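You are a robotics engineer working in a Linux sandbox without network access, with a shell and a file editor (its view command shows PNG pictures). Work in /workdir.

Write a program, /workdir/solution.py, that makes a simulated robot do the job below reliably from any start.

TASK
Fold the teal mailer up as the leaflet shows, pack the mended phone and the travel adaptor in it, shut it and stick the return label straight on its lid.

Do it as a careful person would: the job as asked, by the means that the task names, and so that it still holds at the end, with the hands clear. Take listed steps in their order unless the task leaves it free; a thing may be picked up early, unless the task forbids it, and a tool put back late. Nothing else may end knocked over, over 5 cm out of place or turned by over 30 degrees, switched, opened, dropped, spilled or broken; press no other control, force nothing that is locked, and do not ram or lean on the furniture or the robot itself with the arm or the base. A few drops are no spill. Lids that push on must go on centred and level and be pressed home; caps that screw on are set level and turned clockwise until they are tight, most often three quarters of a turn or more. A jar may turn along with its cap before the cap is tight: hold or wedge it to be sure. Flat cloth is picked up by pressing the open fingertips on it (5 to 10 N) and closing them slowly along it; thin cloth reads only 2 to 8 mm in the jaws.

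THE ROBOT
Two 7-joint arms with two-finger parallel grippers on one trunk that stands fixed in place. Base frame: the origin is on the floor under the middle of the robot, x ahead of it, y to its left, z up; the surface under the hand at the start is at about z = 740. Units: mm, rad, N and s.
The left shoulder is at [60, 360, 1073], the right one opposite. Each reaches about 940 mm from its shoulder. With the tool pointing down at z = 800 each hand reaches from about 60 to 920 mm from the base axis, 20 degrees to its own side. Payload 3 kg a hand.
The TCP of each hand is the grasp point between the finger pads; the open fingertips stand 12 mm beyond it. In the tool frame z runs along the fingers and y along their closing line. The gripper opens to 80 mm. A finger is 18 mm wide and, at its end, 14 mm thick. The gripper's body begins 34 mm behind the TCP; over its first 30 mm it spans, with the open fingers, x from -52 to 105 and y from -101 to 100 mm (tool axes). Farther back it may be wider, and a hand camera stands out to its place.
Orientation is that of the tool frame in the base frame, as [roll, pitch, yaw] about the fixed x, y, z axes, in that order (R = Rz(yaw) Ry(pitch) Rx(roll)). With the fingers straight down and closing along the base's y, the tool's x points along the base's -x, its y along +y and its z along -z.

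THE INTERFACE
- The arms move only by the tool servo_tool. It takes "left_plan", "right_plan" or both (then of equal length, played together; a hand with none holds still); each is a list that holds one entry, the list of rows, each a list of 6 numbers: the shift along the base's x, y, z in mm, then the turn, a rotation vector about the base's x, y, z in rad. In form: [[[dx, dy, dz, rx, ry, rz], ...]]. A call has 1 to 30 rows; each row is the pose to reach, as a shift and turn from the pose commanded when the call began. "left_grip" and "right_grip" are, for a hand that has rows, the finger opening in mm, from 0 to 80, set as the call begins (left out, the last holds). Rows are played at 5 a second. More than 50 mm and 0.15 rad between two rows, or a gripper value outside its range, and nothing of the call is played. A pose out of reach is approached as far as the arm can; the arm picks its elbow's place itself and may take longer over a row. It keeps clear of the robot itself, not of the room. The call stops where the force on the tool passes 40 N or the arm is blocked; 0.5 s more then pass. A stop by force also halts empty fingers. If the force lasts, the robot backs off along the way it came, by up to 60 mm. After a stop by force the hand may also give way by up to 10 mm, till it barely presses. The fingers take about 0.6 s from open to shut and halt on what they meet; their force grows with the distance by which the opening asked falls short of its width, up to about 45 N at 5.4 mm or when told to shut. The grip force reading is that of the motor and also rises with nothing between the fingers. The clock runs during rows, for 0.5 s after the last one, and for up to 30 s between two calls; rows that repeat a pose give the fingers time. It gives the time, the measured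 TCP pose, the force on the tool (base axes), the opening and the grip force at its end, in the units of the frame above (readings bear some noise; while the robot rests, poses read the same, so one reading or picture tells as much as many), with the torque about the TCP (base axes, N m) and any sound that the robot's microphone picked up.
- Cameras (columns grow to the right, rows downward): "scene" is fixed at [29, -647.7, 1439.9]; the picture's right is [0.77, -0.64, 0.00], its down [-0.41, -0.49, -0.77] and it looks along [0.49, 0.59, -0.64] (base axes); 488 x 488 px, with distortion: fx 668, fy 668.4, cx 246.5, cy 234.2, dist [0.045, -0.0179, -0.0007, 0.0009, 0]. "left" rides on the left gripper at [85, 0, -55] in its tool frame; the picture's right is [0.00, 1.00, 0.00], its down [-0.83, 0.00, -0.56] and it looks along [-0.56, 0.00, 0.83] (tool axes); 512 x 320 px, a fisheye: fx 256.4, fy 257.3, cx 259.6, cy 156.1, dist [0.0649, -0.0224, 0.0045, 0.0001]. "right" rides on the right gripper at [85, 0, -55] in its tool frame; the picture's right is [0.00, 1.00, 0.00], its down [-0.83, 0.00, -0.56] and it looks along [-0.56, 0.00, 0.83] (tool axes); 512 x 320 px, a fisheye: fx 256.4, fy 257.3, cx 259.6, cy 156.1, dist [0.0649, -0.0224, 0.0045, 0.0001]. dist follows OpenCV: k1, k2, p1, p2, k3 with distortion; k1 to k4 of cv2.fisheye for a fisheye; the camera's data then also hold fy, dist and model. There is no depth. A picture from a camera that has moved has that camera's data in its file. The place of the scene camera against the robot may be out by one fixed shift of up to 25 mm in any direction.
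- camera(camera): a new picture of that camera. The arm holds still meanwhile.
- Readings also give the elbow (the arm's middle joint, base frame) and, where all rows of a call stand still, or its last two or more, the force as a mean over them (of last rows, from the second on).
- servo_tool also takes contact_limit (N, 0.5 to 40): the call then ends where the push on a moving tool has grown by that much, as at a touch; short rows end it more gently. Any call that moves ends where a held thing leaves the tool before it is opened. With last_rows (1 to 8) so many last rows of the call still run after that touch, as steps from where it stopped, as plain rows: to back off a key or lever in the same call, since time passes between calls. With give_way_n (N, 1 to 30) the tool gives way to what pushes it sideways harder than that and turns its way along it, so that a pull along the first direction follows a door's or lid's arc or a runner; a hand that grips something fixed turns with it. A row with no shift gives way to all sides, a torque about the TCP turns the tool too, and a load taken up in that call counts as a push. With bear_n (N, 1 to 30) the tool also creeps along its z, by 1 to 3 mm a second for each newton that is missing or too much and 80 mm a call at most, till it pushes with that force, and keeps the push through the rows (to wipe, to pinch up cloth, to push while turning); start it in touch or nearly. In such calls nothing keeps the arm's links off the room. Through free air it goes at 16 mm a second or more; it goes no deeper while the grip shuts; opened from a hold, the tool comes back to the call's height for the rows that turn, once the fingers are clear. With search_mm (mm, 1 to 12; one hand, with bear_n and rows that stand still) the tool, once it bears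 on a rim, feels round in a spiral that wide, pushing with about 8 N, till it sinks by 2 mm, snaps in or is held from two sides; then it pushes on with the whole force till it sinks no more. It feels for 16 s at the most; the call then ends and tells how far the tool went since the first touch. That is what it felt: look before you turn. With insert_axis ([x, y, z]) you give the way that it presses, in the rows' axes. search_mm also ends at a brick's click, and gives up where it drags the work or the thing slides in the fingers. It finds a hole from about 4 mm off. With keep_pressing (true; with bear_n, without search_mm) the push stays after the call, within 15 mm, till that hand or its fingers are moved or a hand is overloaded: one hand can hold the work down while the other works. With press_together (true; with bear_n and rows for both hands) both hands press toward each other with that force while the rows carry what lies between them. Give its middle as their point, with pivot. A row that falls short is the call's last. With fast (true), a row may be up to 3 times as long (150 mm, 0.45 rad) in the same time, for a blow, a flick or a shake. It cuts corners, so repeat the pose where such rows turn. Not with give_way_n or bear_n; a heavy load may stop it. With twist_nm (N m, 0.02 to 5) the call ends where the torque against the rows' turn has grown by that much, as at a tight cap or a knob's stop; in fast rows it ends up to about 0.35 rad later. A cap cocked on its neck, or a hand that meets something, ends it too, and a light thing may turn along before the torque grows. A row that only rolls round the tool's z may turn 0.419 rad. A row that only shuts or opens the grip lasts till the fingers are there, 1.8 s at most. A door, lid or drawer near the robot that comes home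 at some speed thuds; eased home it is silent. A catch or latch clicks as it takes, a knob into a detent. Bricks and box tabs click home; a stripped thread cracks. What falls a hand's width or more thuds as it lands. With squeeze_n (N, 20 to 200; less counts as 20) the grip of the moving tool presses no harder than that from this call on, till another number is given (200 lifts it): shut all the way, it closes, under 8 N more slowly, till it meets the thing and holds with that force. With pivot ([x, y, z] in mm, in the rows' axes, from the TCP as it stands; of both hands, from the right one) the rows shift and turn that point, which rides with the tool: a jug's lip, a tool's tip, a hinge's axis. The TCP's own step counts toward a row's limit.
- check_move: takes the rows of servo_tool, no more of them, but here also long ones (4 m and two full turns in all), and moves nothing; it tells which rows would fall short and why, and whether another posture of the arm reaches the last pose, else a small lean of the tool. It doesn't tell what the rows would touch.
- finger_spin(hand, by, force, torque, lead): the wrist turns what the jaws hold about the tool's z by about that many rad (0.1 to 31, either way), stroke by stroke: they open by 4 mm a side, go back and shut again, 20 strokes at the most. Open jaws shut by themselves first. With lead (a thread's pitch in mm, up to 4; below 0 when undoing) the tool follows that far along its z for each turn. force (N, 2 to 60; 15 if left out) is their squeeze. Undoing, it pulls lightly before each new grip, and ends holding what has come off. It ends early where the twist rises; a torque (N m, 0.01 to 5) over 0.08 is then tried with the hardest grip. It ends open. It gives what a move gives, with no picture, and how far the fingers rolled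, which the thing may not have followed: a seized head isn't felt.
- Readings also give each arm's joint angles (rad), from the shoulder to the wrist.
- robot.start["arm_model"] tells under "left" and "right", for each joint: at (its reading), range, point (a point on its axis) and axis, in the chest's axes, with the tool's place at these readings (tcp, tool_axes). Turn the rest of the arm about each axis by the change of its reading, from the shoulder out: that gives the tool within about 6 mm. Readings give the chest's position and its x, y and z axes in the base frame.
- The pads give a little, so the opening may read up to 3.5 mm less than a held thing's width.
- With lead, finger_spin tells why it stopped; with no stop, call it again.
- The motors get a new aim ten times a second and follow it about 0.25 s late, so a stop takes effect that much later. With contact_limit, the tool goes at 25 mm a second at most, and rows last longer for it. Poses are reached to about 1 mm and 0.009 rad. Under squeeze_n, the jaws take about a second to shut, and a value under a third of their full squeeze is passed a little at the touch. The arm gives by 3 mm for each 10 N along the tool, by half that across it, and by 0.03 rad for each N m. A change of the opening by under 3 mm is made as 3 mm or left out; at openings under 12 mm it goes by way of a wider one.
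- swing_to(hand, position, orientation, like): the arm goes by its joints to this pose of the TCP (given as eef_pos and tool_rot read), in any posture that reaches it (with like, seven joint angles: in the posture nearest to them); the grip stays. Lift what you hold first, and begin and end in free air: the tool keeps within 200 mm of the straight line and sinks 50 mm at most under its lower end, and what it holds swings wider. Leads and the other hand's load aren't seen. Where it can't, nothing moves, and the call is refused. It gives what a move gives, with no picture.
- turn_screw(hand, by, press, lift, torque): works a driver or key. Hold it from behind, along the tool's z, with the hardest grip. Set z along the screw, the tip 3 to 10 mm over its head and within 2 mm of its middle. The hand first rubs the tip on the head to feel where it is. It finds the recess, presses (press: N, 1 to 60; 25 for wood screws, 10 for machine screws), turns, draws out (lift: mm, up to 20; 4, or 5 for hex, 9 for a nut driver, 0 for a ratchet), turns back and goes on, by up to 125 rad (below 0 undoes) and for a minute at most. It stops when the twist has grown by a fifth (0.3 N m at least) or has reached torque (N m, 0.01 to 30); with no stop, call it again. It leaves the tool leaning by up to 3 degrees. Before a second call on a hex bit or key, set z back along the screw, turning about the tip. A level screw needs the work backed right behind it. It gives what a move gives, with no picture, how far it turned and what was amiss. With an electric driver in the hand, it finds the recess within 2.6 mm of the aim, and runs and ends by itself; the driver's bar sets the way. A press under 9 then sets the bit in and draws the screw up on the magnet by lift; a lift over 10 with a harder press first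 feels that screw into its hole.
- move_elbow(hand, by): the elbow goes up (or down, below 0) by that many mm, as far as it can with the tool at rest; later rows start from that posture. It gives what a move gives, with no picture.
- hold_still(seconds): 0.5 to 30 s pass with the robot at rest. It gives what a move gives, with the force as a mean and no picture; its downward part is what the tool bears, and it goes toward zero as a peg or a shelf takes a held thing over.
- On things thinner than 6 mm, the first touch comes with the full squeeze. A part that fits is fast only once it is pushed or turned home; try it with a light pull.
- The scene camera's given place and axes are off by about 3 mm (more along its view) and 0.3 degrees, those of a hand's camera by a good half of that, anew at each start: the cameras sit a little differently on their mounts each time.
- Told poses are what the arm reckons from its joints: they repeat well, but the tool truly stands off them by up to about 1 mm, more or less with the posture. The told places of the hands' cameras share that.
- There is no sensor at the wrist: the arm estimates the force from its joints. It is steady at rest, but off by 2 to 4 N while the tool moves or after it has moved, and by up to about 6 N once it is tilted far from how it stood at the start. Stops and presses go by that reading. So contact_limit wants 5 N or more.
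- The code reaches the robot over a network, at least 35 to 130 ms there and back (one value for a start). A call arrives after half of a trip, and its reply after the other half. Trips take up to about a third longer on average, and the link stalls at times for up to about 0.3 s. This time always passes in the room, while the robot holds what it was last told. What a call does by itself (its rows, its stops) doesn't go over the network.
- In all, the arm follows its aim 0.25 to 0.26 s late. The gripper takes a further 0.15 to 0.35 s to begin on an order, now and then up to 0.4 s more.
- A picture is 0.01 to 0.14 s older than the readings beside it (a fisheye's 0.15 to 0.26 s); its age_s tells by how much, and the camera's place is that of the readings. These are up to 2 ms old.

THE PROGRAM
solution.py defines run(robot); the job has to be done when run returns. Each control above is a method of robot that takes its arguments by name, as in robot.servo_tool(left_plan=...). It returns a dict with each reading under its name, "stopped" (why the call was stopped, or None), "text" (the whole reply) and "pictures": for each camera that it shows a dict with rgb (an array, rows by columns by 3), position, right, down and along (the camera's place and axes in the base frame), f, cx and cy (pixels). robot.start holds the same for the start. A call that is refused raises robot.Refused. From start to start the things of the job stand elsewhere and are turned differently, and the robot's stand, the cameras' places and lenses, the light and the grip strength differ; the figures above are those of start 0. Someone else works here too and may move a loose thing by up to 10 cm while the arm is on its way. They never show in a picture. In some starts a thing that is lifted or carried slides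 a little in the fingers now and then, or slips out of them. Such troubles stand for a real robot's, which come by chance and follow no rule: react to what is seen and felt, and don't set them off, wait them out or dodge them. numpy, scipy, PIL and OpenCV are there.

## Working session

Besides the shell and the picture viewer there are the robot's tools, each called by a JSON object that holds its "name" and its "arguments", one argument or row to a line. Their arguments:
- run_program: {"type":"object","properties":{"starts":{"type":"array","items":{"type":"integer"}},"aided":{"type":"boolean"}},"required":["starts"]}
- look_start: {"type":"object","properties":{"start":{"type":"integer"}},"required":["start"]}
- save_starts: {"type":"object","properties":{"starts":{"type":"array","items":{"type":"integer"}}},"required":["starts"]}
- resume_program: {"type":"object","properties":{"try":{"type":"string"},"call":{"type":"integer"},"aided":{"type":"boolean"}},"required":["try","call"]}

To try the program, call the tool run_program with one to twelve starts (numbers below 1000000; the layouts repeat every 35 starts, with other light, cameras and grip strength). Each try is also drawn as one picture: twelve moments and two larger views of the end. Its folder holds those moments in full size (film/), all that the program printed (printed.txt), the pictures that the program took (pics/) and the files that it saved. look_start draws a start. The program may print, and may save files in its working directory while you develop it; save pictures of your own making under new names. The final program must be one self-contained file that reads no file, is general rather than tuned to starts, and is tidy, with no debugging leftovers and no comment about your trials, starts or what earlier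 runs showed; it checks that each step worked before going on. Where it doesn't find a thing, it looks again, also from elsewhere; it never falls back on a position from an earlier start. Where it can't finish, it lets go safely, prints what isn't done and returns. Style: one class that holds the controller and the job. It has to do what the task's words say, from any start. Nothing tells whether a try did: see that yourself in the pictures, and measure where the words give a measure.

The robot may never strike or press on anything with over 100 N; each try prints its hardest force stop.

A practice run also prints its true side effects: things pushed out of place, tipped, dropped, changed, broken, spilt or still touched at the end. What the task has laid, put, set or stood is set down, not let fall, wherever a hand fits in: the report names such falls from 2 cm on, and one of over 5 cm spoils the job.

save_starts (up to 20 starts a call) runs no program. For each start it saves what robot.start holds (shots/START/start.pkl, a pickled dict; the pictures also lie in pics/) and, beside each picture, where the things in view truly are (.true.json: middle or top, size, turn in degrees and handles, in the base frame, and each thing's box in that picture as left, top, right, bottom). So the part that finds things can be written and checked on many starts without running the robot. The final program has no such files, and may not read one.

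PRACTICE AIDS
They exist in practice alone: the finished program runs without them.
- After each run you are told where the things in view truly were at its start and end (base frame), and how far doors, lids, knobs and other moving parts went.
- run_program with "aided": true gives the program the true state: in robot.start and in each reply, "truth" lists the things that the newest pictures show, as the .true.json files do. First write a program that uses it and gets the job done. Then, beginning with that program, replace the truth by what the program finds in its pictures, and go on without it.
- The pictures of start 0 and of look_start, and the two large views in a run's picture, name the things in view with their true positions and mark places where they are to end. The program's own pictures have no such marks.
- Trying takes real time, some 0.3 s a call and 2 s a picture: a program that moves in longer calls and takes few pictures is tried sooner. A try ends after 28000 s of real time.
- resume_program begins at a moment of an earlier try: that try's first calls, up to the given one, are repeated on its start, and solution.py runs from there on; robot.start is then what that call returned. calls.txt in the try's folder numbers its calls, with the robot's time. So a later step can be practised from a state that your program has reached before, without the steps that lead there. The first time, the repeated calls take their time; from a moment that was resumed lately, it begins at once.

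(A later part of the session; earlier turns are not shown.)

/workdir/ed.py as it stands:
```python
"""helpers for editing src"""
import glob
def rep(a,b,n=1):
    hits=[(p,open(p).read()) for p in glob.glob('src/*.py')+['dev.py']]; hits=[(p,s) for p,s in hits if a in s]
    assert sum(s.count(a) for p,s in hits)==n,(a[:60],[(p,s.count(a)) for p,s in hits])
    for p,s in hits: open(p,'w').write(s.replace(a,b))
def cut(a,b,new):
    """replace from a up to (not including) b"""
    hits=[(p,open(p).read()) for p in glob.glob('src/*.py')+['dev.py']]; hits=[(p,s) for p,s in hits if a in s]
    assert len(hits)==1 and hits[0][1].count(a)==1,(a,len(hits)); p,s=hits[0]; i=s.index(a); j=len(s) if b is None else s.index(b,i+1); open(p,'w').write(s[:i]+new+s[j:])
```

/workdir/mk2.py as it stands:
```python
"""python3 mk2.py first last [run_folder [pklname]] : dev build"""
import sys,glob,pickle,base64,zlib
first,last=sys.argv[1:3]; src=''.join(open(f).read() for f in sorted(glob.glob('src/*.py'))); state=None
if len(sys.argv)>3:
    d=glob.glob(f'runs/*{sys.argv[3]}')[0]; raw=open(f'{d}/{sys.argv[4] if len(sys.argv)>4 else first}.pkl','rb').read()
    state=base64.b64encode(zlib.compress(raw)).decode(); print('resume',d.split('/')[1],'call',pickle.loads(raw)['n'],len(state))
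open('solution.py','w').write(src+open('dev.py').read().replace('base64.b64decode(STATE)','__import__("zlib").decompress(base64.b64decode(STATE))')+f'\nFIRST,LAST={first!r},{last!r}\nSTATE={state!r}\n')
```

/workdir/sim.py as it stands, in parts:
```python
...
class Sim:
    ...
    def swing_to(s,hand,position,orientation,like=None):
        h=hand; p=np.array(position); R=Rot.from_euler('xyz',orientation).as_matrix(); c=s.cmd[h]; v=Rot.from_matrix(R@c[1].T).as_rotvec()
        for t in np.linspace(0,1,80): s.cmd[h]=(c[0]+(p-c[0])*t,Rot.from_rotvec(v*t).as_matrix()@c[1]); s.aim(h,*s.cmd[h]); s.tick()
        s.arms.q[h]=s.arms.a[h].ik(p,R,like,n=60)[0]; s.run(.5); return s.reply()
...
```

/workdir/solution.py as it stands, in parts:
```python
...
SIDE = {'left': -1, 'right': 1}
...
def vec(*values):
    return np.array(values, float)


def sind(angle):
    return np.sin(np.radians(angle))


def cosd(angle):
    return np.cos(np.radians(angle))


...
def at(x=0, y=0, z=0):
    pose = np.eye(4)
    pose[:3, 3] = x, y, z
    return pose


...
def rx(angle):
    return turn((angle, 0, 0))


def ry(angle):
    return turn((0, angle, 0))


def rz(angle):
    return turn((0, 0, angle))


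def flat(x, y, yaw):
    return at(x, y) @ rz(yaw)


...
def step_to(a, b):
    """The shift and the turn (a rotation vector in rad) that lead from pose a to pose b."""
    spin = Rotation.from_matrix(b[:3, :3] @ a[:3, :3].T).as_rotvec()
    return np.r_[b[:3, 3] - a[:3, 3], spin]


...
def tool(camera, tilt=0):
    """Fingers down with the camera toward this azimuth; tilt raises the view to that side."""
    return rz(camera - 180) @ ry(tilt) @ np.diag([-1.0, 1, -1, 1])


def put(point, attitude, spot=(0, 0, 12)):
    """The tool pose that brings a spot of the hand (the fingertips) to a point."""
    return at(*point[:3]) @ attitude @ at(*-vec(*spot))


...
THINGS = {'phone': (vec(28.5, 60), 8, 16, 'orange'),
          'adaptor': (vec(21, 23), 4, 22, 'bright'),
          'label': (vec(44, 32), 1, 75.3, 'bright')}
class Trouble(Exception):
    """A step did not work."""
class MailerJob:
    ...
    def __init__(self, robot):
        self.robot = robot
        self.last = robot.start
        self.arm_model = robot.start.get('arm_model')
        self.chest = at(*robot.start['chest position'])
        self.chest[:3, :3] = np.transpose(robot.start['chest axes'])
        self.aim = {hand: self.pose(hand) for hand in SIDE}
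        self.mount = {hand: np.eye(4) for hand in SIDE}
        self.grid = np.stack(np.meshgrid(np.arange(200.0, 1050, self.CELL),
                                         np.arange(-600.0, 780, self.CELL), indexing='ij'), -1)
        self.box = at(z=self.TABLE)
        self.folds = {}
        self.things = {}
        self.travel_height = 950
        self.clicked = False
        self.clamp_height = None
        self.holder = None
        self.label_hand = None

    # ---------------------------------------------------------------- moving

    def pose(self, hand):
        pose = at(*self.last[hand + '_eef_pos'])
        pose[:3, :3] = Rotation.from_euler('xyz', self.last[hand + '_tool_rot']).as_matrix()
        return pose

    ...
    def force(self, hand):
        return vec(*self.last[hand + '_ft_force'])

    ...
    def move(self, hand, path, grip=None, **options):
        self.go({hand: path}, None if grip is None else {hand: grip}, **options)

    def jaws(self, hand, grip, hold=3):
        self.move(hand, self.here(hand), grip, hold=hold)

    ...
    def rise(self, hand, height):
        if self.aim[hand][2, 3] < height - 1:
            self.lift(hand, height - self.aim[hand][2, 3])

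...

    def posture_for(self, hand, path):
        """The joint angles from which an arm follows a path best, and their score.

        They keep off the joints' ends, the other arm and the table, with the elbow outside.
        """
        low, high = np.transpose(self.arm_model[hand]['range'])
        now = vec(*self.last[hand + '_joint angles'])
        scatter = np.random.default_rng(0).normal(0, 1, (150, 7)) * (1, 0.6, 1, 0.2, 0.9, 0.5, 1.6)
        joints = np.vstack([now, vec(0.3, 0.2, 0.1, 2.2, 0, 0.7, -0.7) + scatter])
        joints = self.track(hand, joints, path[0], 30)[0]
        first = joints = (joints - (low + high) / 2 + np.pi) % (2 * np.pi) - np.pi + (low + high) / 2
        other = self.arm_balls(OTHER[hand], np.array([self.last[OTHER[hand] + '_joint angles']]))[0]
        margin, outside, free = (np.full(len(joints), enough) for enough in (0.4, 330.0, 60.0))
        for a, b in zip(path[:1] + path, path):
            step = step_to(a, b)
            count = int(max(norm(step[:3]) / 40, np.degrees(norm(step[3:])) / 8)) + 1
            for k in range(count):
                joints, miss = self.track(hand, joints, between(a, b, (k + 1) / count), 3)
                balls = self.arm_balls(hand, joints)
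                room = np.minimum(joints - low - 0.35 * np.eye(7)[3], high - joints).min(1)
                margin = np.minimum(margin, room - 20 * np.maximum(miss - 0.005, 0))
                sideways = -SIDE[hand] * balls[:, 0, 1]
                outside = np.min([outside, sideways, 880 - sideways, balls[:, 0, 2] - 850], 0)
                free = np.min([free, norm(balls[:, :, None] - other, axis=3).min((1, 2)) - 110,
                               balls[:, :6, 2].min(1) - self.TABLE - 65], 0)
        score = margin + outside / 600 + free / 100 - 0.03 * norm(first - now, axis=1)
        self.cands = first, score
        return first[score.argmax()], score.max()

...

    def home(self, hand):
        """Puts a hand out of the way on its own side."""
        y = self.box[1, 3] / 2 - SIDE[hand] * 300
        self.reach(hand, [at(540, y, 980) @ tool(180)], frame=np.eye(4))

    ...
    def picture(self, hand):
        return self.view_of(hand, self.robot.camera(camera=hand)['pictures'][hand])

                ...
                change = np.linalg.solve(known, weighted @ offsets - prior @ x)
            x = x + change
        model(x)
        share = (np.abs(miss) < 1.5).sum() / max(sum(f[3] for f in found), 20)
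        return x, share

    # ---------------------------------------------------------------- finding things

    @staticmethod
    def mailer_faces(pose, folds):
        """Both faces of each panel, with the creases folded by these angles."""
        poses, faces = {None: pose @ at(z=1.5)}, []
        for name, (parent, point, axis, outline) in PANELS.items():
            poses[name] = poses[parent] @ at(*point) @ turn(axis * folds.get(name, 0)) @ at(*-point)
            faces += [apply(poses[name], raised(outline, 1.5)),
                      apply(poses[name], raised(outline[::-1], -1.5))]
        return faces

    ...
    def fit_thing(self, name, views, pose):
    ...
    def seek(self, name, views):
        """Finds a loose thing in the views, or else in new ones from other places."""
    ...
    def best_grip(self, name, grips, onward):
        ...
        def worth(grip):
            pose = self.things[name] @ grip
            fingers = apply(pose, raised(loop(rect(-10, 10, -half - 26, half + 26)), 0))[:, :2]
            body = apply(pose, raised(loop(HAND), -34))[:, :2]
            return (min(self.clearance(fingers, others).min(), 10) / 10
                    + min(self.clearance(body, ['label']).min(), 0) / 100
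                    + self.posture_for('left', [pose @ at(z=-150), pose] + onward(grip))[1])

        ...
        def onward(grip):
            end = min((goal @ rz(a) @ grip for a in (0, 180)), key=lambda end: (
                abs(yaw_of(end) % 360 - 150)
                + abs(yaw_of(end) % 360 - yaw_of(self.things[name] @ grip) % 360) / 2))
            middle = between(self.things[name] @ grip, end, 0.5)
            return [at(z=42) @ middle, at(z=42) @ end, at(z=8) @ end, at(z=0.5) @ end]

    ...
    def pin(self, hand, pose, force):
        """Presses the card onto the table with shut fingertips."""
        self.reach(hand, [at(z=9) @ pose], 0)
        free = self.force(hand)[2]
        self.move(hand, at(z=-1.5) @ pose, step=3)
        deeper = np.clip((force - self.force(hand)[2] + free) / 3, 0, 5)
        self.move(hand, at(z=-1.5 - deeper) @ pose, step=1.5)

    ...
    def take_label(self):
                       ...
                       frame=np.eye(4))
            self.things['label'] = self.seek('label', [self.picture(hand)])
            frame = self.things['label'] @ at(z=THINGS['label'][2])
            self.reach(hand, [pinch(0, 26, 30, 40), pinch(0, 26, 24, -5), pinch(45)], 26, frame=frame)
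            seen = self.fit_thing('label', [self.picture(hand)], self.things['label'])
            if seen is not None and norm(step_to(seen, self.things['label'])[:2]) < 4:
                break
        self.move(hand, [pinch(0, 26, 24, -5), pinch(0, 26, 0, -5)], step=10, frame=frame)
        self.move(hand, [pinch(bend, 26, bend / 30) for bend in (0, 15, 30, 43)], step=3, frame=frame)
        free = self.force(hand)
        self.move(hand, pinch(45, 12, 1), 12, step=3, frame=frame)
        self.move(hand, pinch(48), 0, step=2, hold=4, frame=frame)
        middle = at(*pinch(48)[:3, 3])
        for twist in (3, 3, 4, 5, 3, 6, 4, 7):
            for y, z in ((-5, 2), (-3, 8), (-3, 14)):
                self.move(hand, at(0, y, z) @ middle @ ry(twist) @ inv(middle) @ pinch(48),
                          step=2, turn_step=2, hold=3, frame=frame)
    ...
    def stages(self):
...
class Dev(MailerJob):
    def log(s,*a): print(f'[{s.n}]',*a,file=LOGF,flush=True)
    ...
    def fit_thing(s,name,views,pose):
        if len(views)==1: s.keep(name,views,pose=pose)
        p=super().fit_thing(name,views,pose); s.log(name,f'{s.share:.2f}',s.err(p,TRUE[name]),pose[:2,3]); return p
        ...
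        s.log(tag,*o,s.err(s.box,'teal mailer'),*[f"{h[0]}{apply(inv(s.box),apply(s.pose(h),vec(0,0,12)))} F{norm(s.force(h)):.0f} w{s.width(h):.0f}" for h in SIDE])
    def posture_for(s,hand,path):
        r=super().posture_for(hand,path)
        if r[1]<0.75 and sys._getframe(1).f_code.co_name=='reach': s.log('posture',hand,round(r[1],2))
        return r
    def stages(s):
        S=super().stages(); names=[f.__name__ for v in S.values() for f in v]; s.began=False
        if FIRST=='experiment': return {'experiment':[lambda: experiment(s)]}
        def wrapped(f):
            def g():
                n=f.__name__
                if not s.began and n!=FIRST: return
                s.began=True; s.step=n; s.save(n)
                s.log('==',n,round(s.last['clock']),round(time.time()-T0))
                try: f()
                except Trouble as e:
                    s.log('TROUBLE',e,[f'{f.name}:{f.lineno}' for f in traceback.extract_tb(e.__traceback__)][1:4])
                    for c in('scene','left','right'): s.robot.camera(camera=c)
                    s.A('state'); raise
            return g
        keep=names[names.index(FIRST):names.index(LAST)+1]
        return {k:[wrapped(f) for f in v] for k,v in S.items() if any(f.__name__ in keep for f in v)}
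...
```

```bash
cd /workdir && cut -c1-240 runs/128_start34/log.txt
```

```text
[2] refused swing_to it found no way there; nothing moved
[2] refused swing_to it found no way there; nothing moved
[3] L 0 1.11 [ 0.1 -0.  -0.2  3.   2.5  0.6  1.7] [0.15, -0.04, -0.26, 2.99, 2.47, 0.56, 1.74] [ 128. -372. 1392.] [ 283. -386. 1032.] [ 296. -396.  894.] 
[4] L 0 1.1 [-0.6 -0.1  0.5  3.   2.5  0.6  1.8] [-0.56, -0.05, 0.46, 3.0, 2.46, 0.58, 1.78] [ 128. -359. 1393.] [ 281. -382. 1032.] [ 296. -396.  894.] 
[5] L 0 1.06 [ 2.3  0.1 -2.4  3.   2.5  0.6  1.8] [2.15, 0.08, -2.23, 3.0, 2.45, 0.61, 1.82] [ 129. -345. 1392.] [ 279. -380. 1031.] [ 295. -397.  894.] : row 3, 4 (row 3: joint 1, 3, 4, 7 at its end (1 is at the shoulder); sh
[6] L 0 1.05 [-2.7  0.   2.6  3.   2.5  0.6  1.7] [-2.42, 0.06, 2.28, 2.98, 2.48, 0.55, 1.7] [ 127. -385. 1392.] [ 284. -389. 1032.] [ 295. -396.  894.] 
[7] L 0 1.01 [-1.3 -0.2  1.3  3.   2.4  0.7  1.9] [-1.28, -0.14, 1.24, 3.01, 2.43, 0.66, 1.9] [ 130. -321. 1390.] [ 276. -376. 1029.] [ 296. -397.  894.] 
[7] refused swing_to it found no way there; nothing moved
[8] L 14 1.0 [-1.7  0.6  1.3  2.9 -2.8  0.6  0.6] [-1.7, 0.63, 1.31, 2.88, -2.8, 0.61, 0.57] [ 114. -572. 1315.] [ 308. -427. 1006.] [ 344. -354.  895.] 
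[9] L 14 0.96 [ 1.5 -0.6 -1.8  2.9 -2.8  0.6  0.6] [1.47, -0.61, -1.84, 2.87, -2.82, 0.6, 0.61] [ 118. -566. 1320.] [ 311. -426. 1007.] [ 344. -354.  894.] 
[10] # ['stopped (right hand): the force on the tool passed its limit at 86 N (the readings are from after the stop); the commanded pose is now the measured one']
[10] L 14 0.86 [-2.   1.3  1.1  2.9 -2.7  0.9 -0.2] [-0.96, 0.67, 0.91, 2.52, -2.25, 0.98, -0.06] [ 249. -515. 1290.] [ 423. -364.  972.] [ 476. -338.  847.] 
[11] L 14 0.85 [-1.6 -0.3  1.8  2.8  3.   0.5  2.1] [-1.09, -1.28, 2.03, 2.94, 2.74, 0.85, -2.89] [ -20.  -48. 1129.] [ 256. -270.  959.] [ 344. -355.  894.] 
[12] L 14 0.83 [ 1.2 -1.2 -2.   2.9 -2.7  0.8 -0.1] [1.18, -1.18, -1.98, 2.94, -2.73, 0.83, -0.1] [  15. -670. 1165.] [ 267. -441.  968.] [ 344. -354.  894.] 
[13] L 14 0.81 [-1.2  0.1  1.1  2.8 -3.   0.5  1.3] [-1.62, 0.5, 1.32, 2.86, -2.86, 0.56, 0.77] [ 132. -532. 1341.] [ 318. -417. 1015.] [ 344. -354.  894.] 
[14] L 14 0.79 [ 1.   0.1 -0.9  2.8  3.1  0.5  1.7] [-1.08, -1.28, 2.03, 2.94, 2.73, 0.84, -2.88] [ -21.  -48. 1128.] [ 256. -269.  958.] [ 344. -354.  894.] 
[15] L 14 0.74 [-0.4  0.1  0.4  2.8 -3.1  0.5  1.5] [-1.62, 0.51, 1.32, 2.86, -2.85, 0.56, 0.75] [ 131. -535. 1339.] [ 318. -418. 1015.] [ 345. -354.  895.] 
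[16] L 31 1.03 [-0.   0.   0.3  2.9  2.8  0.5  1.7] [-0.25, 0.03, 0.48, 2.88, 2.81, 0.51, 1.66] [ 149. -343. 1387.] [ 312. -299. 1033.] [ 322. -304.  894.] 
[17] L 31 1.02 [ 0.7  0.  -0.5  2.9  2.8  0.5  1.7] [0.61, 0.03, -0.36, 2.89, 2.8, 0.51, 1.7] [ 147. -335. 1387.] [ 310. -296. 1032.] [ 321. -303.  894.] 
[18] L 31 1.02 [-0.8  0.   1.   2.9  2.8  0.5  1.6] [-0.68, 0.04, 0.9, 2.88, 2.82, 0.5, 1.64] [ 150. -349. 1387.] [ 313. -301. 1033.] [ 322. -303.  895.] 
[19] L 31 1.0 [-1.9  1.3  1.   2.9 -2.7  0.6 -0.5] [-1.85, 1.24, 1.06, 2.92, -2.71, 0.62, -0.5] [  43. -680. 1138.] [ 267. -420.  945.] [ 321. -303.  894.] : row 4 (row 4: the arm would meet the robot's body; short by 56.0 mm and
[20] L 31 0.97 [-1.6  0.8  1.2  2.9 -2.9  0.4  0.2] [-1.65, 0.91, 1.19, 2.88, -2.87, 0.48, 0.04] [ 115. -633. 1243.] [ 301. -413.  976.] [ 321. -303.  894.] : row 4 (row 4: the arm would meet the robot's body; short by 56.0 mm and
[21] L 31 0.96 [ 2.5 -0.  -2.3  2.9  2.8  0.5  1.6] [2.35, -0.05, -2.13, 2.88, 2.83, 0.5, 1.61] [ 152. -354. 1386.] [ 313. -303. 1032.] [ 321. -303.  893.] : row 3, 4 (row 3: joint 1, 7 at its end (1 is at the shoulder); short by
[21] refused swing_to it found no way there; nothing moved
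[22] L 31 0.84 [-1.3 -0.3  1.7  2.9  2.7  0.6  2.1] [-1.3, -0.26, 1.7, 2.92, 2.72, 0.61, 2.04] [ 115. -250. 1376.] [ 291. -274. 1026.] [ 321. -304.  894.] 
```

```bash
cd /workdir && python3 - <<'E'
from ed import *
cut('''        self.cands = first, score''','''    def home(self, hand):''','''        ranking = []
        for k in np.argsort(-score):
            if all(norm(first[k] - posture) > 1.3 for posture, _ in ranking):
                ranking.append((first[k], score[k]))
        return ranking

    def can_follow(self, hand, path):
        rows = [step_to(self.aim[hand], pose).tolist() for pose in path[:30]]
        with suppress(self.robot.Refused):
            return 'short' not in self.robot.check_move(**{hand + '_plan': [rows]})['text']
        return True

    def swing(self, hand, pose, posture):
        """Takes a hand to a pose in free air by the arm's joints; tells whether there was a way."""
        try:
            self.last = self.robot.swing_to(
                hand=hand, position=pose[:3, 3].tolist(), like=posture.tolist(),
                orientation=Rotation.from_matrix(pose[:3, :3]).as_euler('xyz').tolist())
        except self.robot.Refused:
            return False
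        self.aim[hand] = self.pose(hand)
        if self.last['stopped']:
            raise Trouble(self.last['stopped'])
        return True

    def poise(self, hand, path, height):
        """Takes a hand above a path (base frame); tells whether the arm can follow it from there."""
        top = at(z=max(height - path[0][2, 3], 0)) @ path[0]
        self.rise(hand, height)
        tried = []
        for out in (0, 100, 200, 50, 150):
            stage = at(0, -SIDE[hand] * out, out / 4) @ top
            ranking = self.postures_for(hand, [stage, top] + path)
            for posture, score in ranking[:2]:
                if score > ranking[0][1] - 0.3 and self.swing(hand, stage, posture):
                    if self.can_follow(hand, [top] + path):
                        return True
                    tried.append((score, stage, posture))
            if len(tried) > 1:
                break
        if len(tried) > 1:
            self.swing(hand, *max(tried, key=lambda choice: choice[0])[1:])
        return False

    def reach(self, hand, path, grip=None, height=None, frame=None):
        """Takes a hand from above to the first pose of a path, in a posture that suits all of it."""
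        height = height or self.travel_height
        path = list((self.box if frame is None else frame) @ np.array(path))
        self.poise(hand, path, height)
        self.move(hand, [at(z=max(height - path[0][2, 3], 0)) @ path[0], path[0]], grip,
                  frame=np.eye(4))

''')
rep('''    def posture_for(self, hand, path):
        """The joint angles from which an arm follows a path best, and their score.

        They keep off''','''    def postures_for(self, hand, path):
        """Joint angles from which an arm can follow a path, with their scores, the best first.

        Good ones keep off''')
rep('''self.posture_for('left', [pose @ at(z=-150), pose] + onward(grip))[1])''','''self.postures_for('left', [pose @ at(z=-150), pose] + onward(grip))[0][1])''')
cut('''    def posture_for(s,hand,path):''','''    def stages(s):''','''    def postures_for(s,hand,path):
        r=super().postures_for(hand,path)
        if r[0][1]<0.75 and sys._getframe(1).f_code.co_name=='poise': s.log('posture',hand,round(r[0][1],2))
        return r
    def can_follow(s,hand,path):
        r=super().can_follow(hand,path)
        if not r: s.log('cannot follow',s.why,[f.name+':'+str(f.lineno) for f in traceback.extract_stack() if f.name not in('poise','reach','can_follow')][-1])
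        return r
''')
rep('''            j.n+=1
''','''            j.n+=1
            if name=='check_move': j.why=out['text'][:170]; return out
''')
cut('''    @staticmethod
    def on_label(''','''        self.move(hand, [pinch(bend, 26, bend / 30)''','''    def on_label(self, bend, opening=0, out=2, z=0, tilt=0):
        """A pinch on the label's near left corner, in the frame of the label lying flat.

        Its near third is bent up by bend, and the rest is tilted up about its far edge.
        """
        tab = 21.3 + out
        return put((-36, 32 - 42.7 * cosd(tilt) - tab * cosd(bend),
                    z + 42.7 * sind(tilt) + tab * sind(bend)),
                   rx(42) @ ry(self.label_lean) @ tool(0), (0, opening / 2, 1))

    def reach_label(self, hand):
        """Goes above the label's corner, leaning aside where the arm has no room otherwise."""
        self.reach(hand, [self.things['label'] @ at(10, -80, 200) @ tool(270, 10)], 80,
                   frame=np.eye(4))
        self.things['label'] = self.seek('label', [self.picture(hand)])
        frame = self.things['label'] @ at(z=THINGS['label'][2])
        for self.label_lean in (0, 16, -16, 22, -26):
            path = [frame @ self.on_label(*way) for way in (
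                (0, 26, 20, 40), (0, 26, 20, -5), (0, 26, 0, -5), (45,), (48, 0, 2, 60))]
            if self.poise(hand, path, self.travel_height):
                self.move(hand, path[0], 26, frame=np.eye(4))
                return frame
        raise Trouble('the label is out of reach')

    def take_label(self):
        """Bends the label's free corner up, pinches it and twists it off the liner."""
        hand, pinch = 'right', self.on_label
        if self.label_hand:
            return
        for _ in range(4):
            frame = self.reach_label(hand)
            seen = self.fit_thing('label', [self.picture(hand)], self.things['label'])
            if seen is not None and norm(step_to(seen, self.things['label'])[:2]) < 4:
                break
        self.move(hand, [pinch(0, 26, 20, -5), pinch(0, 26, 0, -5)], step=10, frame=frame)
''')
rep('''        self.label_hand = None

    # ---''','''        self.label_hand = None
        self.label_lean = 0

    # ---''')
E
cat > exp.py <<'E'
def experiment(s):
    hand='right'; W=np.eye(4)
    s.reach('left',[at(500,450,1050)@tool(180)],frame=W)
    for n,x,y,yaw in [(0, 414, -383, -66), (4, 418, -293, -128), (31, 439, -282, -62), (13, 440, -259, -101), (10, 452, -420, -63), (14, 458, -390, -90), (27, 460, -287, -88), (21, 478, -394, -60),(22, 519, -379, -78),(99,400,-390,-90),(98,400,-330,-80)]:
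        frame=at(x,y,740+75.3)@rz(yaw)
        s.reach(hand, [at(x,y,740)@rz(yaw) @ at(10, -80, 200) @ tool(270, 10)], 80,frame=np.eye(4))
        for s.label_lean in (0, 16, -16, 22, -26):
            path = [frame @ s.on_label(*way) for way in ((0, 26, 20, 40), (0, 26, 20, -5), (0, 26, 0, -5), (45,), (48, 0, 2, 60))]
            if s.poise(hand, path, 950):
                q=vec(*s.last['right_joint angles'])
                try: s.move(hand,path,26,frame=W); s.log('L',n,s.label_lean,q,vec(*s.last['right_joint angles']))
                except Trouble as e: s.log('L',n,'fail',e)
                break
        else: s.log('L',n,'none')
E
python3 mk2.py experiment experiment && cat exp.py >> solution.py
```

```text
(no output)
```

{"name": "run_program", "arguments": {
  "starts": [34],
  "aided": true
}}

```text
start 34: the program ran to its end; ended at 247 s after 143 calls; force stops 0; side effects: none; picture: runs/129_start34/film.png
truly, at the start (base frame, mm): teal mailer middle [553.0, 53.0, 741.0], turned -116.0 degrees; mended phone middle [717.0, 467.0, 748.0], turned 159.0 degrees; teal mailer inside top [557.0, 51.0, 743.0], turned -116.0 degrees; travel adaptor middle [838.0, 291.0, 751.0], turned 175.0 degrees; return label middle [775.0, -127.0, 815.0], turned -128.0 degrees; teal mailer right outer wall middle [500.0, -55.0, 741.0], turned to -0.0 degrees (shut 90.0, open 0.0); teal mailer right wall top middle [485.0, -86.0, 741.0], turned to -0.0 degrees (shut 90.0, open 0.0); teal mailer right inner wall middle [470.0, -117.0, 741.0], turned to -0.0 degrees (shut 90.0, open 0.0); teal mailer right front ear middle [433.0, -8.0, 741.0], turned to -0.0 degrees (shut 90.0, open 0.0); teal mailer right back ear middle [579.0, -79.0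, 741.0], turned to 0.0 degrees (shut 90.0, open 0.0); teal mailer front wall middle [479.0, 89.0, 741.0], turned to 0.0 degrees (shut 90.0, open 0.0); teal mailer back wall middle [628.0, 17.0, 741.0], turned to -0.0 degrees (shut 90.0, open 0.0); teal mailer right lid wing middle [657.0, -109.0, 741.0], turned to 0.0 degrees (shut 90.0, open 0.0); teal mailer lid middle [701.0, -19.0, 741.0], turned to -0.0 degrees (shut 90.0, open 0.0); teal mailer left front ear middle [527.0, 186.0, 741.0], turned to -0.0 degrees (shut 90.0, open 0.0); teal mailer left outer wall middle [606.0, 161.0, 741.0], turned to -0.0 degrees (shut 90.0, open 0.0)
truly, at the end (base frame, mm): teal mailer middle [553.0, 53.0, 741.0], turned -116.0 degrees; mended phone middle [717.0, 467.0, 748.0], turned 159.0 degrees; teal mailer inside top [557.0, 51.0, 743.0], turned -116.0 degrees; travel adaptor middle [838.0, 291.0, 751.0], turned 175.0 degrees; return label middle [775.0, -127.0, 815.0], turned -128.0 degrees; teal mailer right inner wall middle [470.0, -117.0, 741.0], turned to -0.0 degrees (shut 90.0, open 0.0); teal mailer right wall top middle [485.0, -86.0, 741.0], turned to -0.0 degrees (shut 90.0, open 0.0); teal mailer right outer wall middle [500.0, -55.0, 741.0], turned to -0.0 degrees (shut 90.0, open 0.0); teal mailer right front ear middle [433.0, -8.0, 741.0], turned to -0.0 degrees (shut 90.0, open 0.0); laptop disk middle [618.0, -525.0, 797.0], turned 0.0 degrees; teal mailer right back ear middle [579.0, -79.0, 741.0], turned to 0.0 degrees (shut 90.0, open 0.0); drive stand middle [618.0, -525.0, 754.0], turned 0.0 degrees; teal mailer left inner wall middle [636.0, 223.0, 741.0], turned to -0.0 degrees (shut 90.0, open 0.0); teal mailer left front ear middle [527.0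, 186.0, 741.0], turned to -0.0 degrees (shut 90.0, open 0.0); teal mailer right lid wing middle [657.0, -109.0, 741.0], turned to 0.0 degrees (shut 90.0, open 0.0); teal mailer left wall top middle [621.0, 192.0, 741.0], turned to -0.0 degrees (shut 90.0, open 0.0)
truly, parts that move: teal mailer right outer wall turns from 90 (shut) to 0 (open) degrees: -0 at the start, -0 to -0 on the way, -0 at the end; teal mailer right wall top turns from 90 (shut) to 0 (open) degrees: -0 at the start, -0 to -0 on the way, -0 at the end; teal mailer right inner wall turns from 90 (shut) to 0 (open) degrees: -0 at the start, -0 to -0 on the way, -0 at the end; teal mailer right front ear turns from 90 (shut) to 0 (open) degrees: -0 at the start, -0 to -0 on the way, -0 at the end; teal mailer right back ear turns from 90 (shut) to 0 (open) degrees: 0 at the start, 0 to 0 on the way, 0 at the end; teal mailer front wall turns from 90 (shut) to 0 (open) degrees: 0 at the start, 0 to 0 on the way, 0 at the end; teal mailer back wall turns from 90 (shut) to 0 (open) degrees: -0 at the start, -0 to -0 on the way, -0 at the end; teal mailer right lid wing turns from 90 (shut) to 0 (open) degrees: 0 at the start, 0 to 0 on the way, 0 at the end
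The mailer is folded, packed, shut and labelled.
```

```bash
cd /workdir && sed 's/right hand would fall short: //; s/another posture of the arm reaches the last pose/other/' runs/129_start34/log.txt | cut -c1-150; tail -3 runs/129_start34/calls.txt | cut -c1-150
```

```text
[10] L 0 0 [ 0.6 -0.7 -0.7  2.9  2.6 -0.1  1.5] [ 0.5 -0.4 -0.6  3.   2.4  0.2  1.8]
[18] L 4 0 [ 1.6 -0.7 -1.   2.9 -1.5  1.3  0.7] [ 1.7 -0.4 -1.2  2.8 -1.6  1.   0.9]
[26] L 31 0 [ 0.6 -0.5 -0.2  2.9  2.6  0.   1.9] [ 0.5 -0.2 -0.2  2.8  2.7  0.2  1.8]
[34] L 13 0 [ 0.  -0.4  0.4  2.9 -1.6  0.2  0.5] [ 0.  -0.2  0.4  2.8 -2.   0.4  0.9]
[42] L 10 0 [ 0.9 -0.7 -1.1  2.7  2.5 -0.2  1.4] [ 1.1 -0.5 -1.3  2.7  2.5 -0.   1.4]
[47] refused swing_to it found no way there; nothing moved
[47] refused swing_to it found no way there; nothing moved
[50] L 14 0 [ 0.4 -0.6 -1.1  2.9 -2.1 -0.  -0.2] [ 1.1 -0.6 -1.4  2.9 -2.5  0.4  0.3]
[58] L 27 0 [-0.1 -0.4  0.3  2.8 -2.4  0.1  1. ] [ 0.1 -0.1  0.1  2.7 -2.6  0.2  1.2]
[66] L 21 0 [ 1.  -0.7 -1.1  2.7  2.5 -0.2  1.4] [ 1.2 -0.5 -1.4  2.7  2.4  0.   1.5]
[74] L 22 0 [ 0.5 -0.2 -0.4  2.6  2.6  0.   1.9] [ 0.5 -0.  -0.4  2.6  2.7  0.2  1.9]
[81] cannot follow row 2, 3, 4, 5, 6 (row 2: the arm would meet the robot's body; short by 25.0 mm and 0.0 rad; other experiment:1861
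[83] cannot follow row 2, 3, 4, 5, 6 (row 2: the arm would meet the robot's body; short by 25.0 mm and 0.0 rad; other experiment:1861
[86] cannot follow row 2, 3, 4, 5, 6 (row 2: the arm would meet the robot's body; short by 72.0 mm and 0.0 rad; other experiment:1861
[86] refused swing_to it found no way there; nothing moved
[88] cannot follow row 2, 3, 4, 5, 6 (row 2: the arm would meet the robot's body; short by 77.0 mm and 0.0 rad; other experiment:1861
[89] refused swing_to it found no way there; nothing moved
[89] refused swing_to it found no way there; nothing moved
[91] cannot follow row 1, 2, 3 (row 1: the arm would meet the robot's body; short by 7.0 mm and 0.0 rad; other) experiment:1861
[93] cannot follow row 1, 2, 3, 4, 5 (row 1: the arm would meet the robot's body; short by 6.0 mm and 0.0 rad; other) experiment:1861
[96] cannot follow row 2, 3, 4, 5, 6 (row 2: the arm would meet the robot's body; short by 80.0 mm and 0.0 rad; no clear posture reaches the last pose
[96] refused swing_to it found no way there; nothing moved
[98] cannot follow row 2, 3, 4, 5, 6 (row 2: the arm would meet the robot's body; short by 81.0 mm and 0.0 rad; no clear posture reaches the last pose
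[101] cannot follow row 2, 3, 4, 5, 6 (row 2: the arm would meet the robot's body; short by 76.0 mm and 0.0 rad; other experiment:1861
[103] cannot follow row 2, 3, 4, 5, 6 (row 2: the arm would meet the robot's body; short by 77.0 mm and 0.0 rad; other experiment:1861
[104] L 99 none
[110] cannot follow row 2, 3, 4, 5, 6 (row 2: the arm would meet the robot's body; short by 25.0 mm and 0.0 rad; other experiment:1861
[112] cannot follow row 2, 3, 4, 5, 6 (row 2: the arm would meet the robot's body; short by 9.0 mm and 0.0 rad; other) experiment:1861
[115] cannot follow row 2, 3, 4, 5, 6 (row 2: the arm would meet the robot's body; short by 76.0 mm and 0.0 rad; other experiment:1861
[115] refused swing_to it found no way there; nothing moved
[117] cannot follow row 2, 3, 4, 5, 6 (row 2: the arm would meet the robot's body; short by 75.0 mm and 0.0 rad; other experiment:1861
[118] refused swing_to it found no way there; nothing moved
[118] refused swing_to it found no way there; nothing moved
[120] cannot follow row 1, 2, 3, 4, 5, 6 (row 1: the arm would meet the robot's body; short by 19.0 mm and 0.0 rad; another posture of the arm reaches
[122] cannot follow row 1, 2, 3, 4, 5, 6 (row 1: the arm would meet the robot's body; short by 20.0 mm and 0.0 rad; another posture of the arm reaches
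[125] cannot follow row 2, 3, 4, 5, 6 (row 2: the arm would meet the robot's body; short by 81.0 mm and 0.0 rad; no clear posture reaches the last pos
[125] refused swing_to it found no way there; nothing moved
[127] cannot follow row 2, 3, 4, 5, 6 (row 2: the arm would meet the robot's body; short by 80.0 mm and 0.0 rad; no clear posture reaches the last pos
[130] cannot follow row 2, 3, 4, 5, 6 (row 2: the arm would meet the robot's body; short by 73.0 mm and 0.0 rad; other experiment:1861
[132] cannot follow row 2, 3, 4, 5, 6 (row 2: the arm would meet the robot's body; short by 77.0 mm and 0.0 rad; other experiment:1861
[133] L 98 none
131 245.4 s swing_to
132 245.4 s check_move
133 246.9 s swing_to
```

```bash
cd /workdir && python3 - <<'E'
from ed import *
rep('''                   rx(42) @ ry(self.label_lean) @ tool(0), (0, opening / 2, 1))''','''                   rx(self.label_slant) @ tool(0), (0, opening / 2, 1))''')
rep('self.label_lean = 0','self.label_slant = 42')
cut('''    def reach_label(self, hand):''','''        free = self.force(hand)
        self.move(hand, pinch(45, 12, 1)''','''    def reach_label(self, hand):
        """Goes above the label's corner, more steeply where the arm has no room otherwise.

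        Gives the label's frame and the opening of the jaws.
        """
        self.reach(hand, [self.things['label'] @ at(10, -80, 200) @ tool(270, 10)], 80,
                   frame=np.eye(4))
        self.things['label'] = self.seek('label', [self.picture(hand)])
        frame = self.things['label'] @ at(z=THINGS['label'][2])
        for self.label_slant in (42, 38, 34):
            opening, out = 17.4 / sind(self.label_slant), self.label_slant - 22
            path = [frame @ self.on_label(*way) for way in (
                (0, opening, out, 40), (0, opening, out, -5), (45,), (48, 0, 2, 60))]
            if self.poise(hand, path, self.travel_height):
                self.move(hand, path[0], opening, frame=np.eye(4))
                return frame, opening
        raise Trouble('the label is out of reach')

    def take_label(self):
        """Bends the label's free corner up, pinches it and twists it off the liner."""
        hand, pinch = 'right', self.on_label
        if self.label_hand:
            return
        for _ in range(4):
            frame, opening = self.reach_label(hand)
            seen = self.fit_thing('label', [self.picture(hand)], self.things['label'])
            if seen is not None and norm(step_to(seen, self.things['label'])[:2]) < 4:
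                break
        else:
            raise Trouble('the label is not where it was seen')
        self.move(hand, [at(z=-45) @ inv(frame) @ self.aim[hand], pinch(0, opening, 0, -5)],
                  step=10, frame=frame)
        self.move(hand, [pinch(bend, opening, bend / 30) for bend in (0, 15, 30, 43)], step=3,
                  frame=frame)
''')
E
python3 mk2.py survey stick_label && python3 -c "import ast;ast.parse(open('solution.py').read())" && cat sm.py tr.py lg.sh
```

```text
"""sm.py run : summary of a batch"""
import sys,glob,re
for d in sorted(glob.glob(f'runs/{sys.argv[1]}*'),key=lambda d:int(d.split('start')[1])):
    L=open(d+'/log.txt').read().split('\n'); p=open(d+'/printed.txt').read().strip().split('\n')
    st=[re.sub(r'.*\[(\d+)\].*?(\d+) N.*',r'\1:\2N',l) for l in L if 'passed its limit' in l]
    print(d[5:],[l for l in L if '==' in l][-1],' '.join(st),'|',' / '.join(p[-3:])[-230:])
"""tr.py run : troubles with context"""
import sys,glob,re
for d in sorted(glob.glob(f'runs/{sys.argv[1]}*'),key=lambda d:int(d.split('start')[1])):
    L=open(d+'/log.txt').read().split('\n'); k=[i for i,l in enumerate(L) if 'TROUBLE' in l]
    if not k: continue
    print('---',d[5:])
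    for i in k[:int(sys.argv[2]) if len(sys.argv)>2 else 1]:
        for l in L[max(i-2,0):i+2]:
            l=re.sub(r' \(the readings.*measured one| approached as far as the arm can:|the force on the tool passed its limit| \(1 is at the shoulder\)','',l); print(l[:230])
cat runs/$1*/log.txt | sed 's/ [lr][fb]e=[0-9.]*//g; s/ [lr]w=[-0-9.]*//g; s/  */ /g; s/; the commanded pose is now the measured one//; s/(the readings are from after the stop)//' | cut -c1-170
```

{"name": "run_program", "arguments": {
  "starts": [0,4,8,14,17,18,22,33,31,13,10,21],
  "aided": true
}}

```text
start 0: the program ran to its end; ended at 1002 s after 647 calls; force stops 0; side effects: ret label is still touched; picture: runs/130_start0/film.png
truly, at the start (base frame, mm): teal mailer middle [532.0, -63.0, 741.0], turned -57.0 degrees; mended phone middle [590.0, 217.0, 748.0], turned 65.0 degrees; teal mailer inside top [535.0, -61.0, 743.0], turned -57.0 degrees; travel adaptor middle [414.0, 291.0, 751.0], turned 74.0 degrees; return label middle [414.0, -383.0, 815.0], turned -66.0 degrees; teal mailer right inner wall middle [636.0, -221.0, 741.0], turned to -0.0 degrees (shut 90.0, open 0.0); teal mailer right wall top middle [617.0, -193.0, 741.0], turned to -0.0 degrees (shut 90.0, open 0.0); teal mailer left inner wall middle [428.0, 94.0, 741.0], turned to -0.0 degrees (shut 90.0, open 0.0); teal mailer right outer wall middle [598.0, -164.0, 741.0], turned to -0.0 degrees (shut 90.0, open 0.0); teal mailer left lid wing middle [614.0, 110.0, 741.0], turned to 0.0 degrees (shut 90.0, open 0.0); label feeder middle [460.0, -362.0, 777.0], turned -66.0 degrees; teal mailer right front ear middle [523.0, -198.0, 741.0], turned to -0.0 degrees (shut 90.0, open 0.0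); teal mailer left back ear middle [541.0, 71.0, 741.0], turned to 0.0 degrees (shut 90.0, open 0.0); teal mailer left wall top middle [447.0, 66.0, 741.0], turned to -0.0 degrees (shut 90.0, open 0.0); teal mailer right back ear middle [659.0, -109.0, 741.0], turned to 0.0 degrees (shut 90.0, open 0.0); teal mailer left outer wall middle [466.0, 37.0, 741.0], turned to -0.0 degrees (shut 90.0, open 0.0)
truly, at the end (base frame, mm): return label middle [421.0, -273.0, 907.0], turned -77.0 degrees; label feeder middle [459.0, -362.0, 777.0], turned -66.0 degrees; teal mailer left wall top middle [530.0, 157.0, 804.0], turned to 90.5 degrees (shut 90.0, open 0.0); teal mailer left outer wall middle [531.0, 160.0, 773.0], turned to 89.6 degrees (shut 90.0, open 0.0); teal mailer left lid wing middle [532.0, 148.0, 779.0], turned to 90.6 degrees (shut 90.0, open 0.0); teal mailer left inner wall middle [530.0, 153.0, 774.0], turned to 88.8 degrees (shut 90.0, open 0.0); teal mailer right wall top middle [522.0, -14.0, 805.0], turned to 89.5 degrees (shut 90.0, open 0.0); teal mailer right outer wall middle [521.0, -17.0, 773.0], turned to 89.6 degrees (shut 90.0, open 0.0); teal mailer right inner wall middle [522.0, -10.0, 774.0], turned to 89.9 degrees (shut 90.0, open 0.0); teal mailer lid middle [526.0, 72.0, 802.0], turned to 91.5 degrees (shut 90.0, open 0.0); teal mailer back wall middle [577.0, 69.0, 773.0], turned to 91.2 degrees (shut 90.0, open 0.0); teal mailer front wall middle [474.0, 74.0, 773.0], turned to 89.2 degrees (shut 90.0, open 0.0); teal mailer tuck flap middle [477.0, 74.0, 772.0], turned to 88.1 degrees (shut 90.0, open 0.0)
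truly, parts that move: teal mailer right inner wall turns from 90 (shut) to 0 (open) degrees: -0 at the start, -0.1 to 112.9 on the way, 89.9 at the end; teal mailer right wall top turns from 90 (shut) to 0 (open) degrees: -0 at the start, -0.1 to 89.8 on the way, 89.5 at the end; teal mailer left inner wall turns from 90 (shut) to 0 (open) degrees: -0 at the start, -0 to 110.3 on the way, 88.8 at the end; teal mailer right outer wall turns from 90 (shut) to 0 (open) degrees: -0 at the start, -1.8 to 90.4 on the way, 89.6 at the end; teal mailer left lid wing turns from 90 (shut) to 0 (open) degrees: 0 at the start, -16.5 to 172 on the way, 90.6 at the end; teal mailer right front ear turns from 90 (shut) to 0 (open) degrees: -0 at the start, -0.1 to 137.1 on the way, 89.4 at the end; teal mailer left back ear turns from 90 (shut) to 0 (open) degrees: 0 at the start, 0 to 143.9 on the way, 89.5 at the end; teal mailer left wall top turns from 90 (shut) to 0 (open) degrees: -0 at the start, -0 to 99.4 on the way, 90.5 at the end
Trouble while trying to stick the label on: a pose is out of reach
Trouble while trying to stick the label on: a pose is out of reach
Trouble while trying to stick the label on: a pose is out of reach
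Not done: stick the label on

start 4: the program ran to its end; ended at 1233 s after 746 calls; force stops 1, the hardest at 50 N; side effects: none; picture: runs/130_start4/film.png
truly, at the start (base frame, mm): teal mailer middle [480.0, 81.0, 741.0], turned -129.0 degrees; mended phone middle [618.0, 473.0, 748.0], turned 143.0 degrees; teal mailer inside top [483.0, 79.0, 743.0], turned -129.0 degrees; travel adaptor middle [518.0, 350.0, 751.0], turned -72.0 degrees; return label middle [418.0, -293.0, 815.0], turned -128.0 degrees; teal mailer left inner wall middle [598.0, 229.0, 741.0], turned to -0.0 degrees (shut 90.0, open 0.0); teal mailer left front ear middle [483.0, 216.0, 741.0], turned to -0.0 degrees (shut 90.0, open 0.0); teal mailer left wall top middle [576.0, 202.0, 741.0], turned to -0.0 degrees (shut 90.0, open 0.0); teal mailer left outer wall middle [555.0, 175.0, 741.0], turned to -0.0 degrees (shut 90.0, open 0.0); teal mailer right lid wing middle [546.0, -99.0, 741.0], turned to 0.0 degrees (shut 90.0, open 0.0); teal mailer right back ear middle [476.0, -54.0, 741.0], turned to 0.0 degrees (shut 90.0, open 0.0); teal mailer lid middle [608.0, -21.0, 741.0], turned to -0.0 degrees (shut 90.0, open 0.0); label feeder middle [457.0, -324.0, 777.0], turned -128.0 degrees; teal mailer tuck flap middle [669.0, -70.0, 741.0], turned to -0.0 degrees (shut 90.0, open 0.0); teal mailer back wall middle [545.0, 30.0, 741.0], turned to -0.0 degrees (shut 90.0, open 0.0); teal mailer left back ear middle [611.0, 115.0, 741.0], turned to 0.0 degrees (shut 90.0, open 0.0)
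truly, at the end (base frame, mm): teal mailer middle [528.0, 78.0, 741.0], turned -92.0 degrees; return label middle [527.0, 59.0, 804.0], turned -91.0 degrees; label feeder middle [458.0, -324.0, 777.0], turned -128.0 degrees; teal mailer left wall top middle [532.0, 163.0, 805.0], turned to 89.8 degrees (shut 90.0, open 0.0); teal mailer left outer wall middle [532.0, 166.0, 773.0], turned to 89.6 degrees (shut 90.0, open 0.0); teal mailer left lid wing middle [533.0, 154.0, 779.0], turned to 91.1 degrees (shut 90.0, open 0.0); teal mailer left inner wall middle [532.0, 159.0, 774.0], turned to 89.6 degrees (shut 90.0, open 0.0); teal mailer left front ear middle [503.0, 164.0, 772.0], turned to 89.4 degrees (shut 90.0, open 0.0); teal mailer right wall top middle [524.0, -7.0, 805.0], turned to 81.6 degrees (shut 90.0, open 0.0); teal mailer lid middle [528.0, 78.0, 802.0], turned to 91.5 degrees (shut 90.0, open 0.0); laptop disk middle [518.0, -525.0, 797.0], turned 0.0 degrees; teal mailer right outer wall middle [524.0, -11.0, 773.0], turned to 89.6 degrees (shut 90.0, open 0.0); teal mailer right inner wall middle [525.0, -4.0, 775.0], turned to 97.7 degrees (shut 90.0, open 0.0); teal mailer right lid wing middle [526.0, 1.0, 779.0], turned to 90.1 degrees (shut 90.0, open 0.0); teal mailer back wall middle [579.0, 75.0, 773.0], turned to 91.2 degrees (shut 90.0, open 0.0); teal mailer front wall middle [476.0, 80.0, 773.0], turned to 89.2 degrees (shut 90.0, open 0.0)
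truly, parts that move: teal mailer left inner wall turns from 90 (shut) to 0 (open) degrees: -0 at the start, -0 to 109.7 on the way, 89.6 at the end; teal mailer left front ear turns from 90 (shut) to 0 (open) degrees: -0 at the start, -0.9 to 141.5 on the way, 89.4 at the end; teal mailer left wall top turns from 90 (shut) to 0 (open) degrees: -0 at the start, -0 to 99.4 on the way, 89.8 at the end; teal mailer left outer wall turns from 90 (shut) to 0 (open) degrees: -0 at the start, -0 to 90.4 on the way, 89.6 at the end; teal mailer right lid wing turns from 90 (shut) to 0 (open) degrees: 0 at the start, -16.3 to 172 on the way, 90.1 at the end; teal mailer right back ear turns from 90 (shut) to 0 (open) degrees: 0 at the start, -0.7 to 145.5 on the way, 89.5 at the end; teal mailer lid turns from 90 (shut) to 0 (open) degrees: -0 at the start, -66.5 to 91.5 on the way, 91.5 at the end; teal mailer tuck flap turns from 90 (shut) to 0 (open) degrees: -0 at the start, -0 to 122.5 on the way, 88.1 at the end
Trouble while trying to make room on the table: stopped in row 4 (left hand): the held thing left the tool; the commanded pose is now the measured one
Trouble while trying to fold the back wall: the right hand has missed the card
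The mailer is folded, packed, shut and labelled.

start 8: the program ran to its end; ended at 1164 s after 725 calls; force stops 1, the hardest at 58 N; side effects: none; picture: runs/130_start8/film.png
truly, at the start (base frame, mm): teal mailer middle [571.0, -22.0, 741.0], turned -53.0 degrees; mended phone middle [704.0, 385.0, 748.0], turned 152.0 degrees; teal mailer inside top [574.0, -19.0, 743.0], turned -53.0 degrees; travel adaptor middle [498.0, 217.0, 751.0], turned -85.0 degrees; return label middle [687.0, -243.0, 815.0], turned -118.0 degrees; label feeder middle [732.0, -267.0, 777.0], turned -118.0 degrees; teal mailer left lid wing middle [643.0, 156.0, 741.0], turned to 0.0 degrees (shut 90.0, open 0.0); teal mailer left back ear middle [572.0, 113.0, 741.0], turned to 0.0 degrees (shut 90.0, open 0.0); teal mailer right inner wall middle [683.0, -173.0, 741.0], turned to -0.0 degrees (shut 90.0, open 0.0); teal mailer right front ear middle [569.0, -157.0, 741.0], turned to -0.0 degrees (shut 90.0, open 0.0); teal mailer right wall top middle [663.0, -146.0, 741.0], turned to -0.0 degrees (shut 90.0, open 0.0); teal mailer right outer wall middle [642.0, -118.0, 741.0], turned to -0.0 degrees (shut 90.0, open 0.0); teal mailer left inner wall middle [458.0, 130.0, 741.0], turned to -0.0 degrees (shut 90.0, open 0.0); teal mailer left wall top middle [479.0, 103.0, 741.0], turned to -0.0 degrees (shut 90.0, open 0.0); teal mailer left outer wall middle [499.0, 75.0, 741.0], turned to -0.0 degrees (shut 90.0, open 0.0); teal mailer lid middle [703.0, 76.0, 741.0], turned to -0.0 degrees (shut 90.0, open 0.0)
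truly, at the end (base frame, mm): teal mailer middle [528.0, 73.0, 741.0], turned -92.0 degrees; return label middle [525.0, 56.0, 804.0], turned -92.0 degrees; teal mailer left wall top middle [531.0, 158.0, 805.0], turned to 89.5 degrees (shut 90.0, open 0.0); teal mailer left outer wall middle [531.0, 161.0, 773.0], turned to 89.6 degrees (shut 90.0, open 0.0); teal mailer left lid wing middle [532.0, 149.0, 779.0], turned to 92.8 degrees (shut 90.0, open 0.0); teal mailer left inner wall middle [531.0, 154.0, 774.0], turned to 89.8 degrees (shut 90.0, open 0.0); teal mailer left front ear middle [502.0, 159.0, 772.0], turned to 89.4 degrees (shut 90.0, open 0.0); label feeder middle [732.0, -267.0, 777.0], turned -118.0 degrees; teal mailer right wall top middle [525.0, -12.0, 805.0], turned to 90.1 degrees (shut 90.0, open 0.0); teal mailer lid middle [529.0, 73.0, 802.0], turned to 91.5 degrees (shut 90.0, open 0.0); teal mailer right outer wall middle [525.0, -16.0, 773.0], turned to 89.6 degrees (shut 90.0, open 0.0); teal mailer right lid wing middle [527.0, -4.0, 779.0], turned to 89.7 degrees (shut 90.0, open 0.0); teal mailer right inner wall middle [525.0, -8.0, 774.0], turned to 89.3 degrees (shut 90.0, open 0.0); teal mailer back wall middle [579.0, 71.0, 773.0], turned to 91.2 degrees (shut 90.0, open 0.0); teal mailer front wall middle [476.0, 75.0, 773.0], turned to 89.2 degrees (shut 90.0, open 0.0); teal mailer tuck flap middle [479.0, 75.0, 772.0], turned to 88.1 degrees (shut 90.0, open 0.0)
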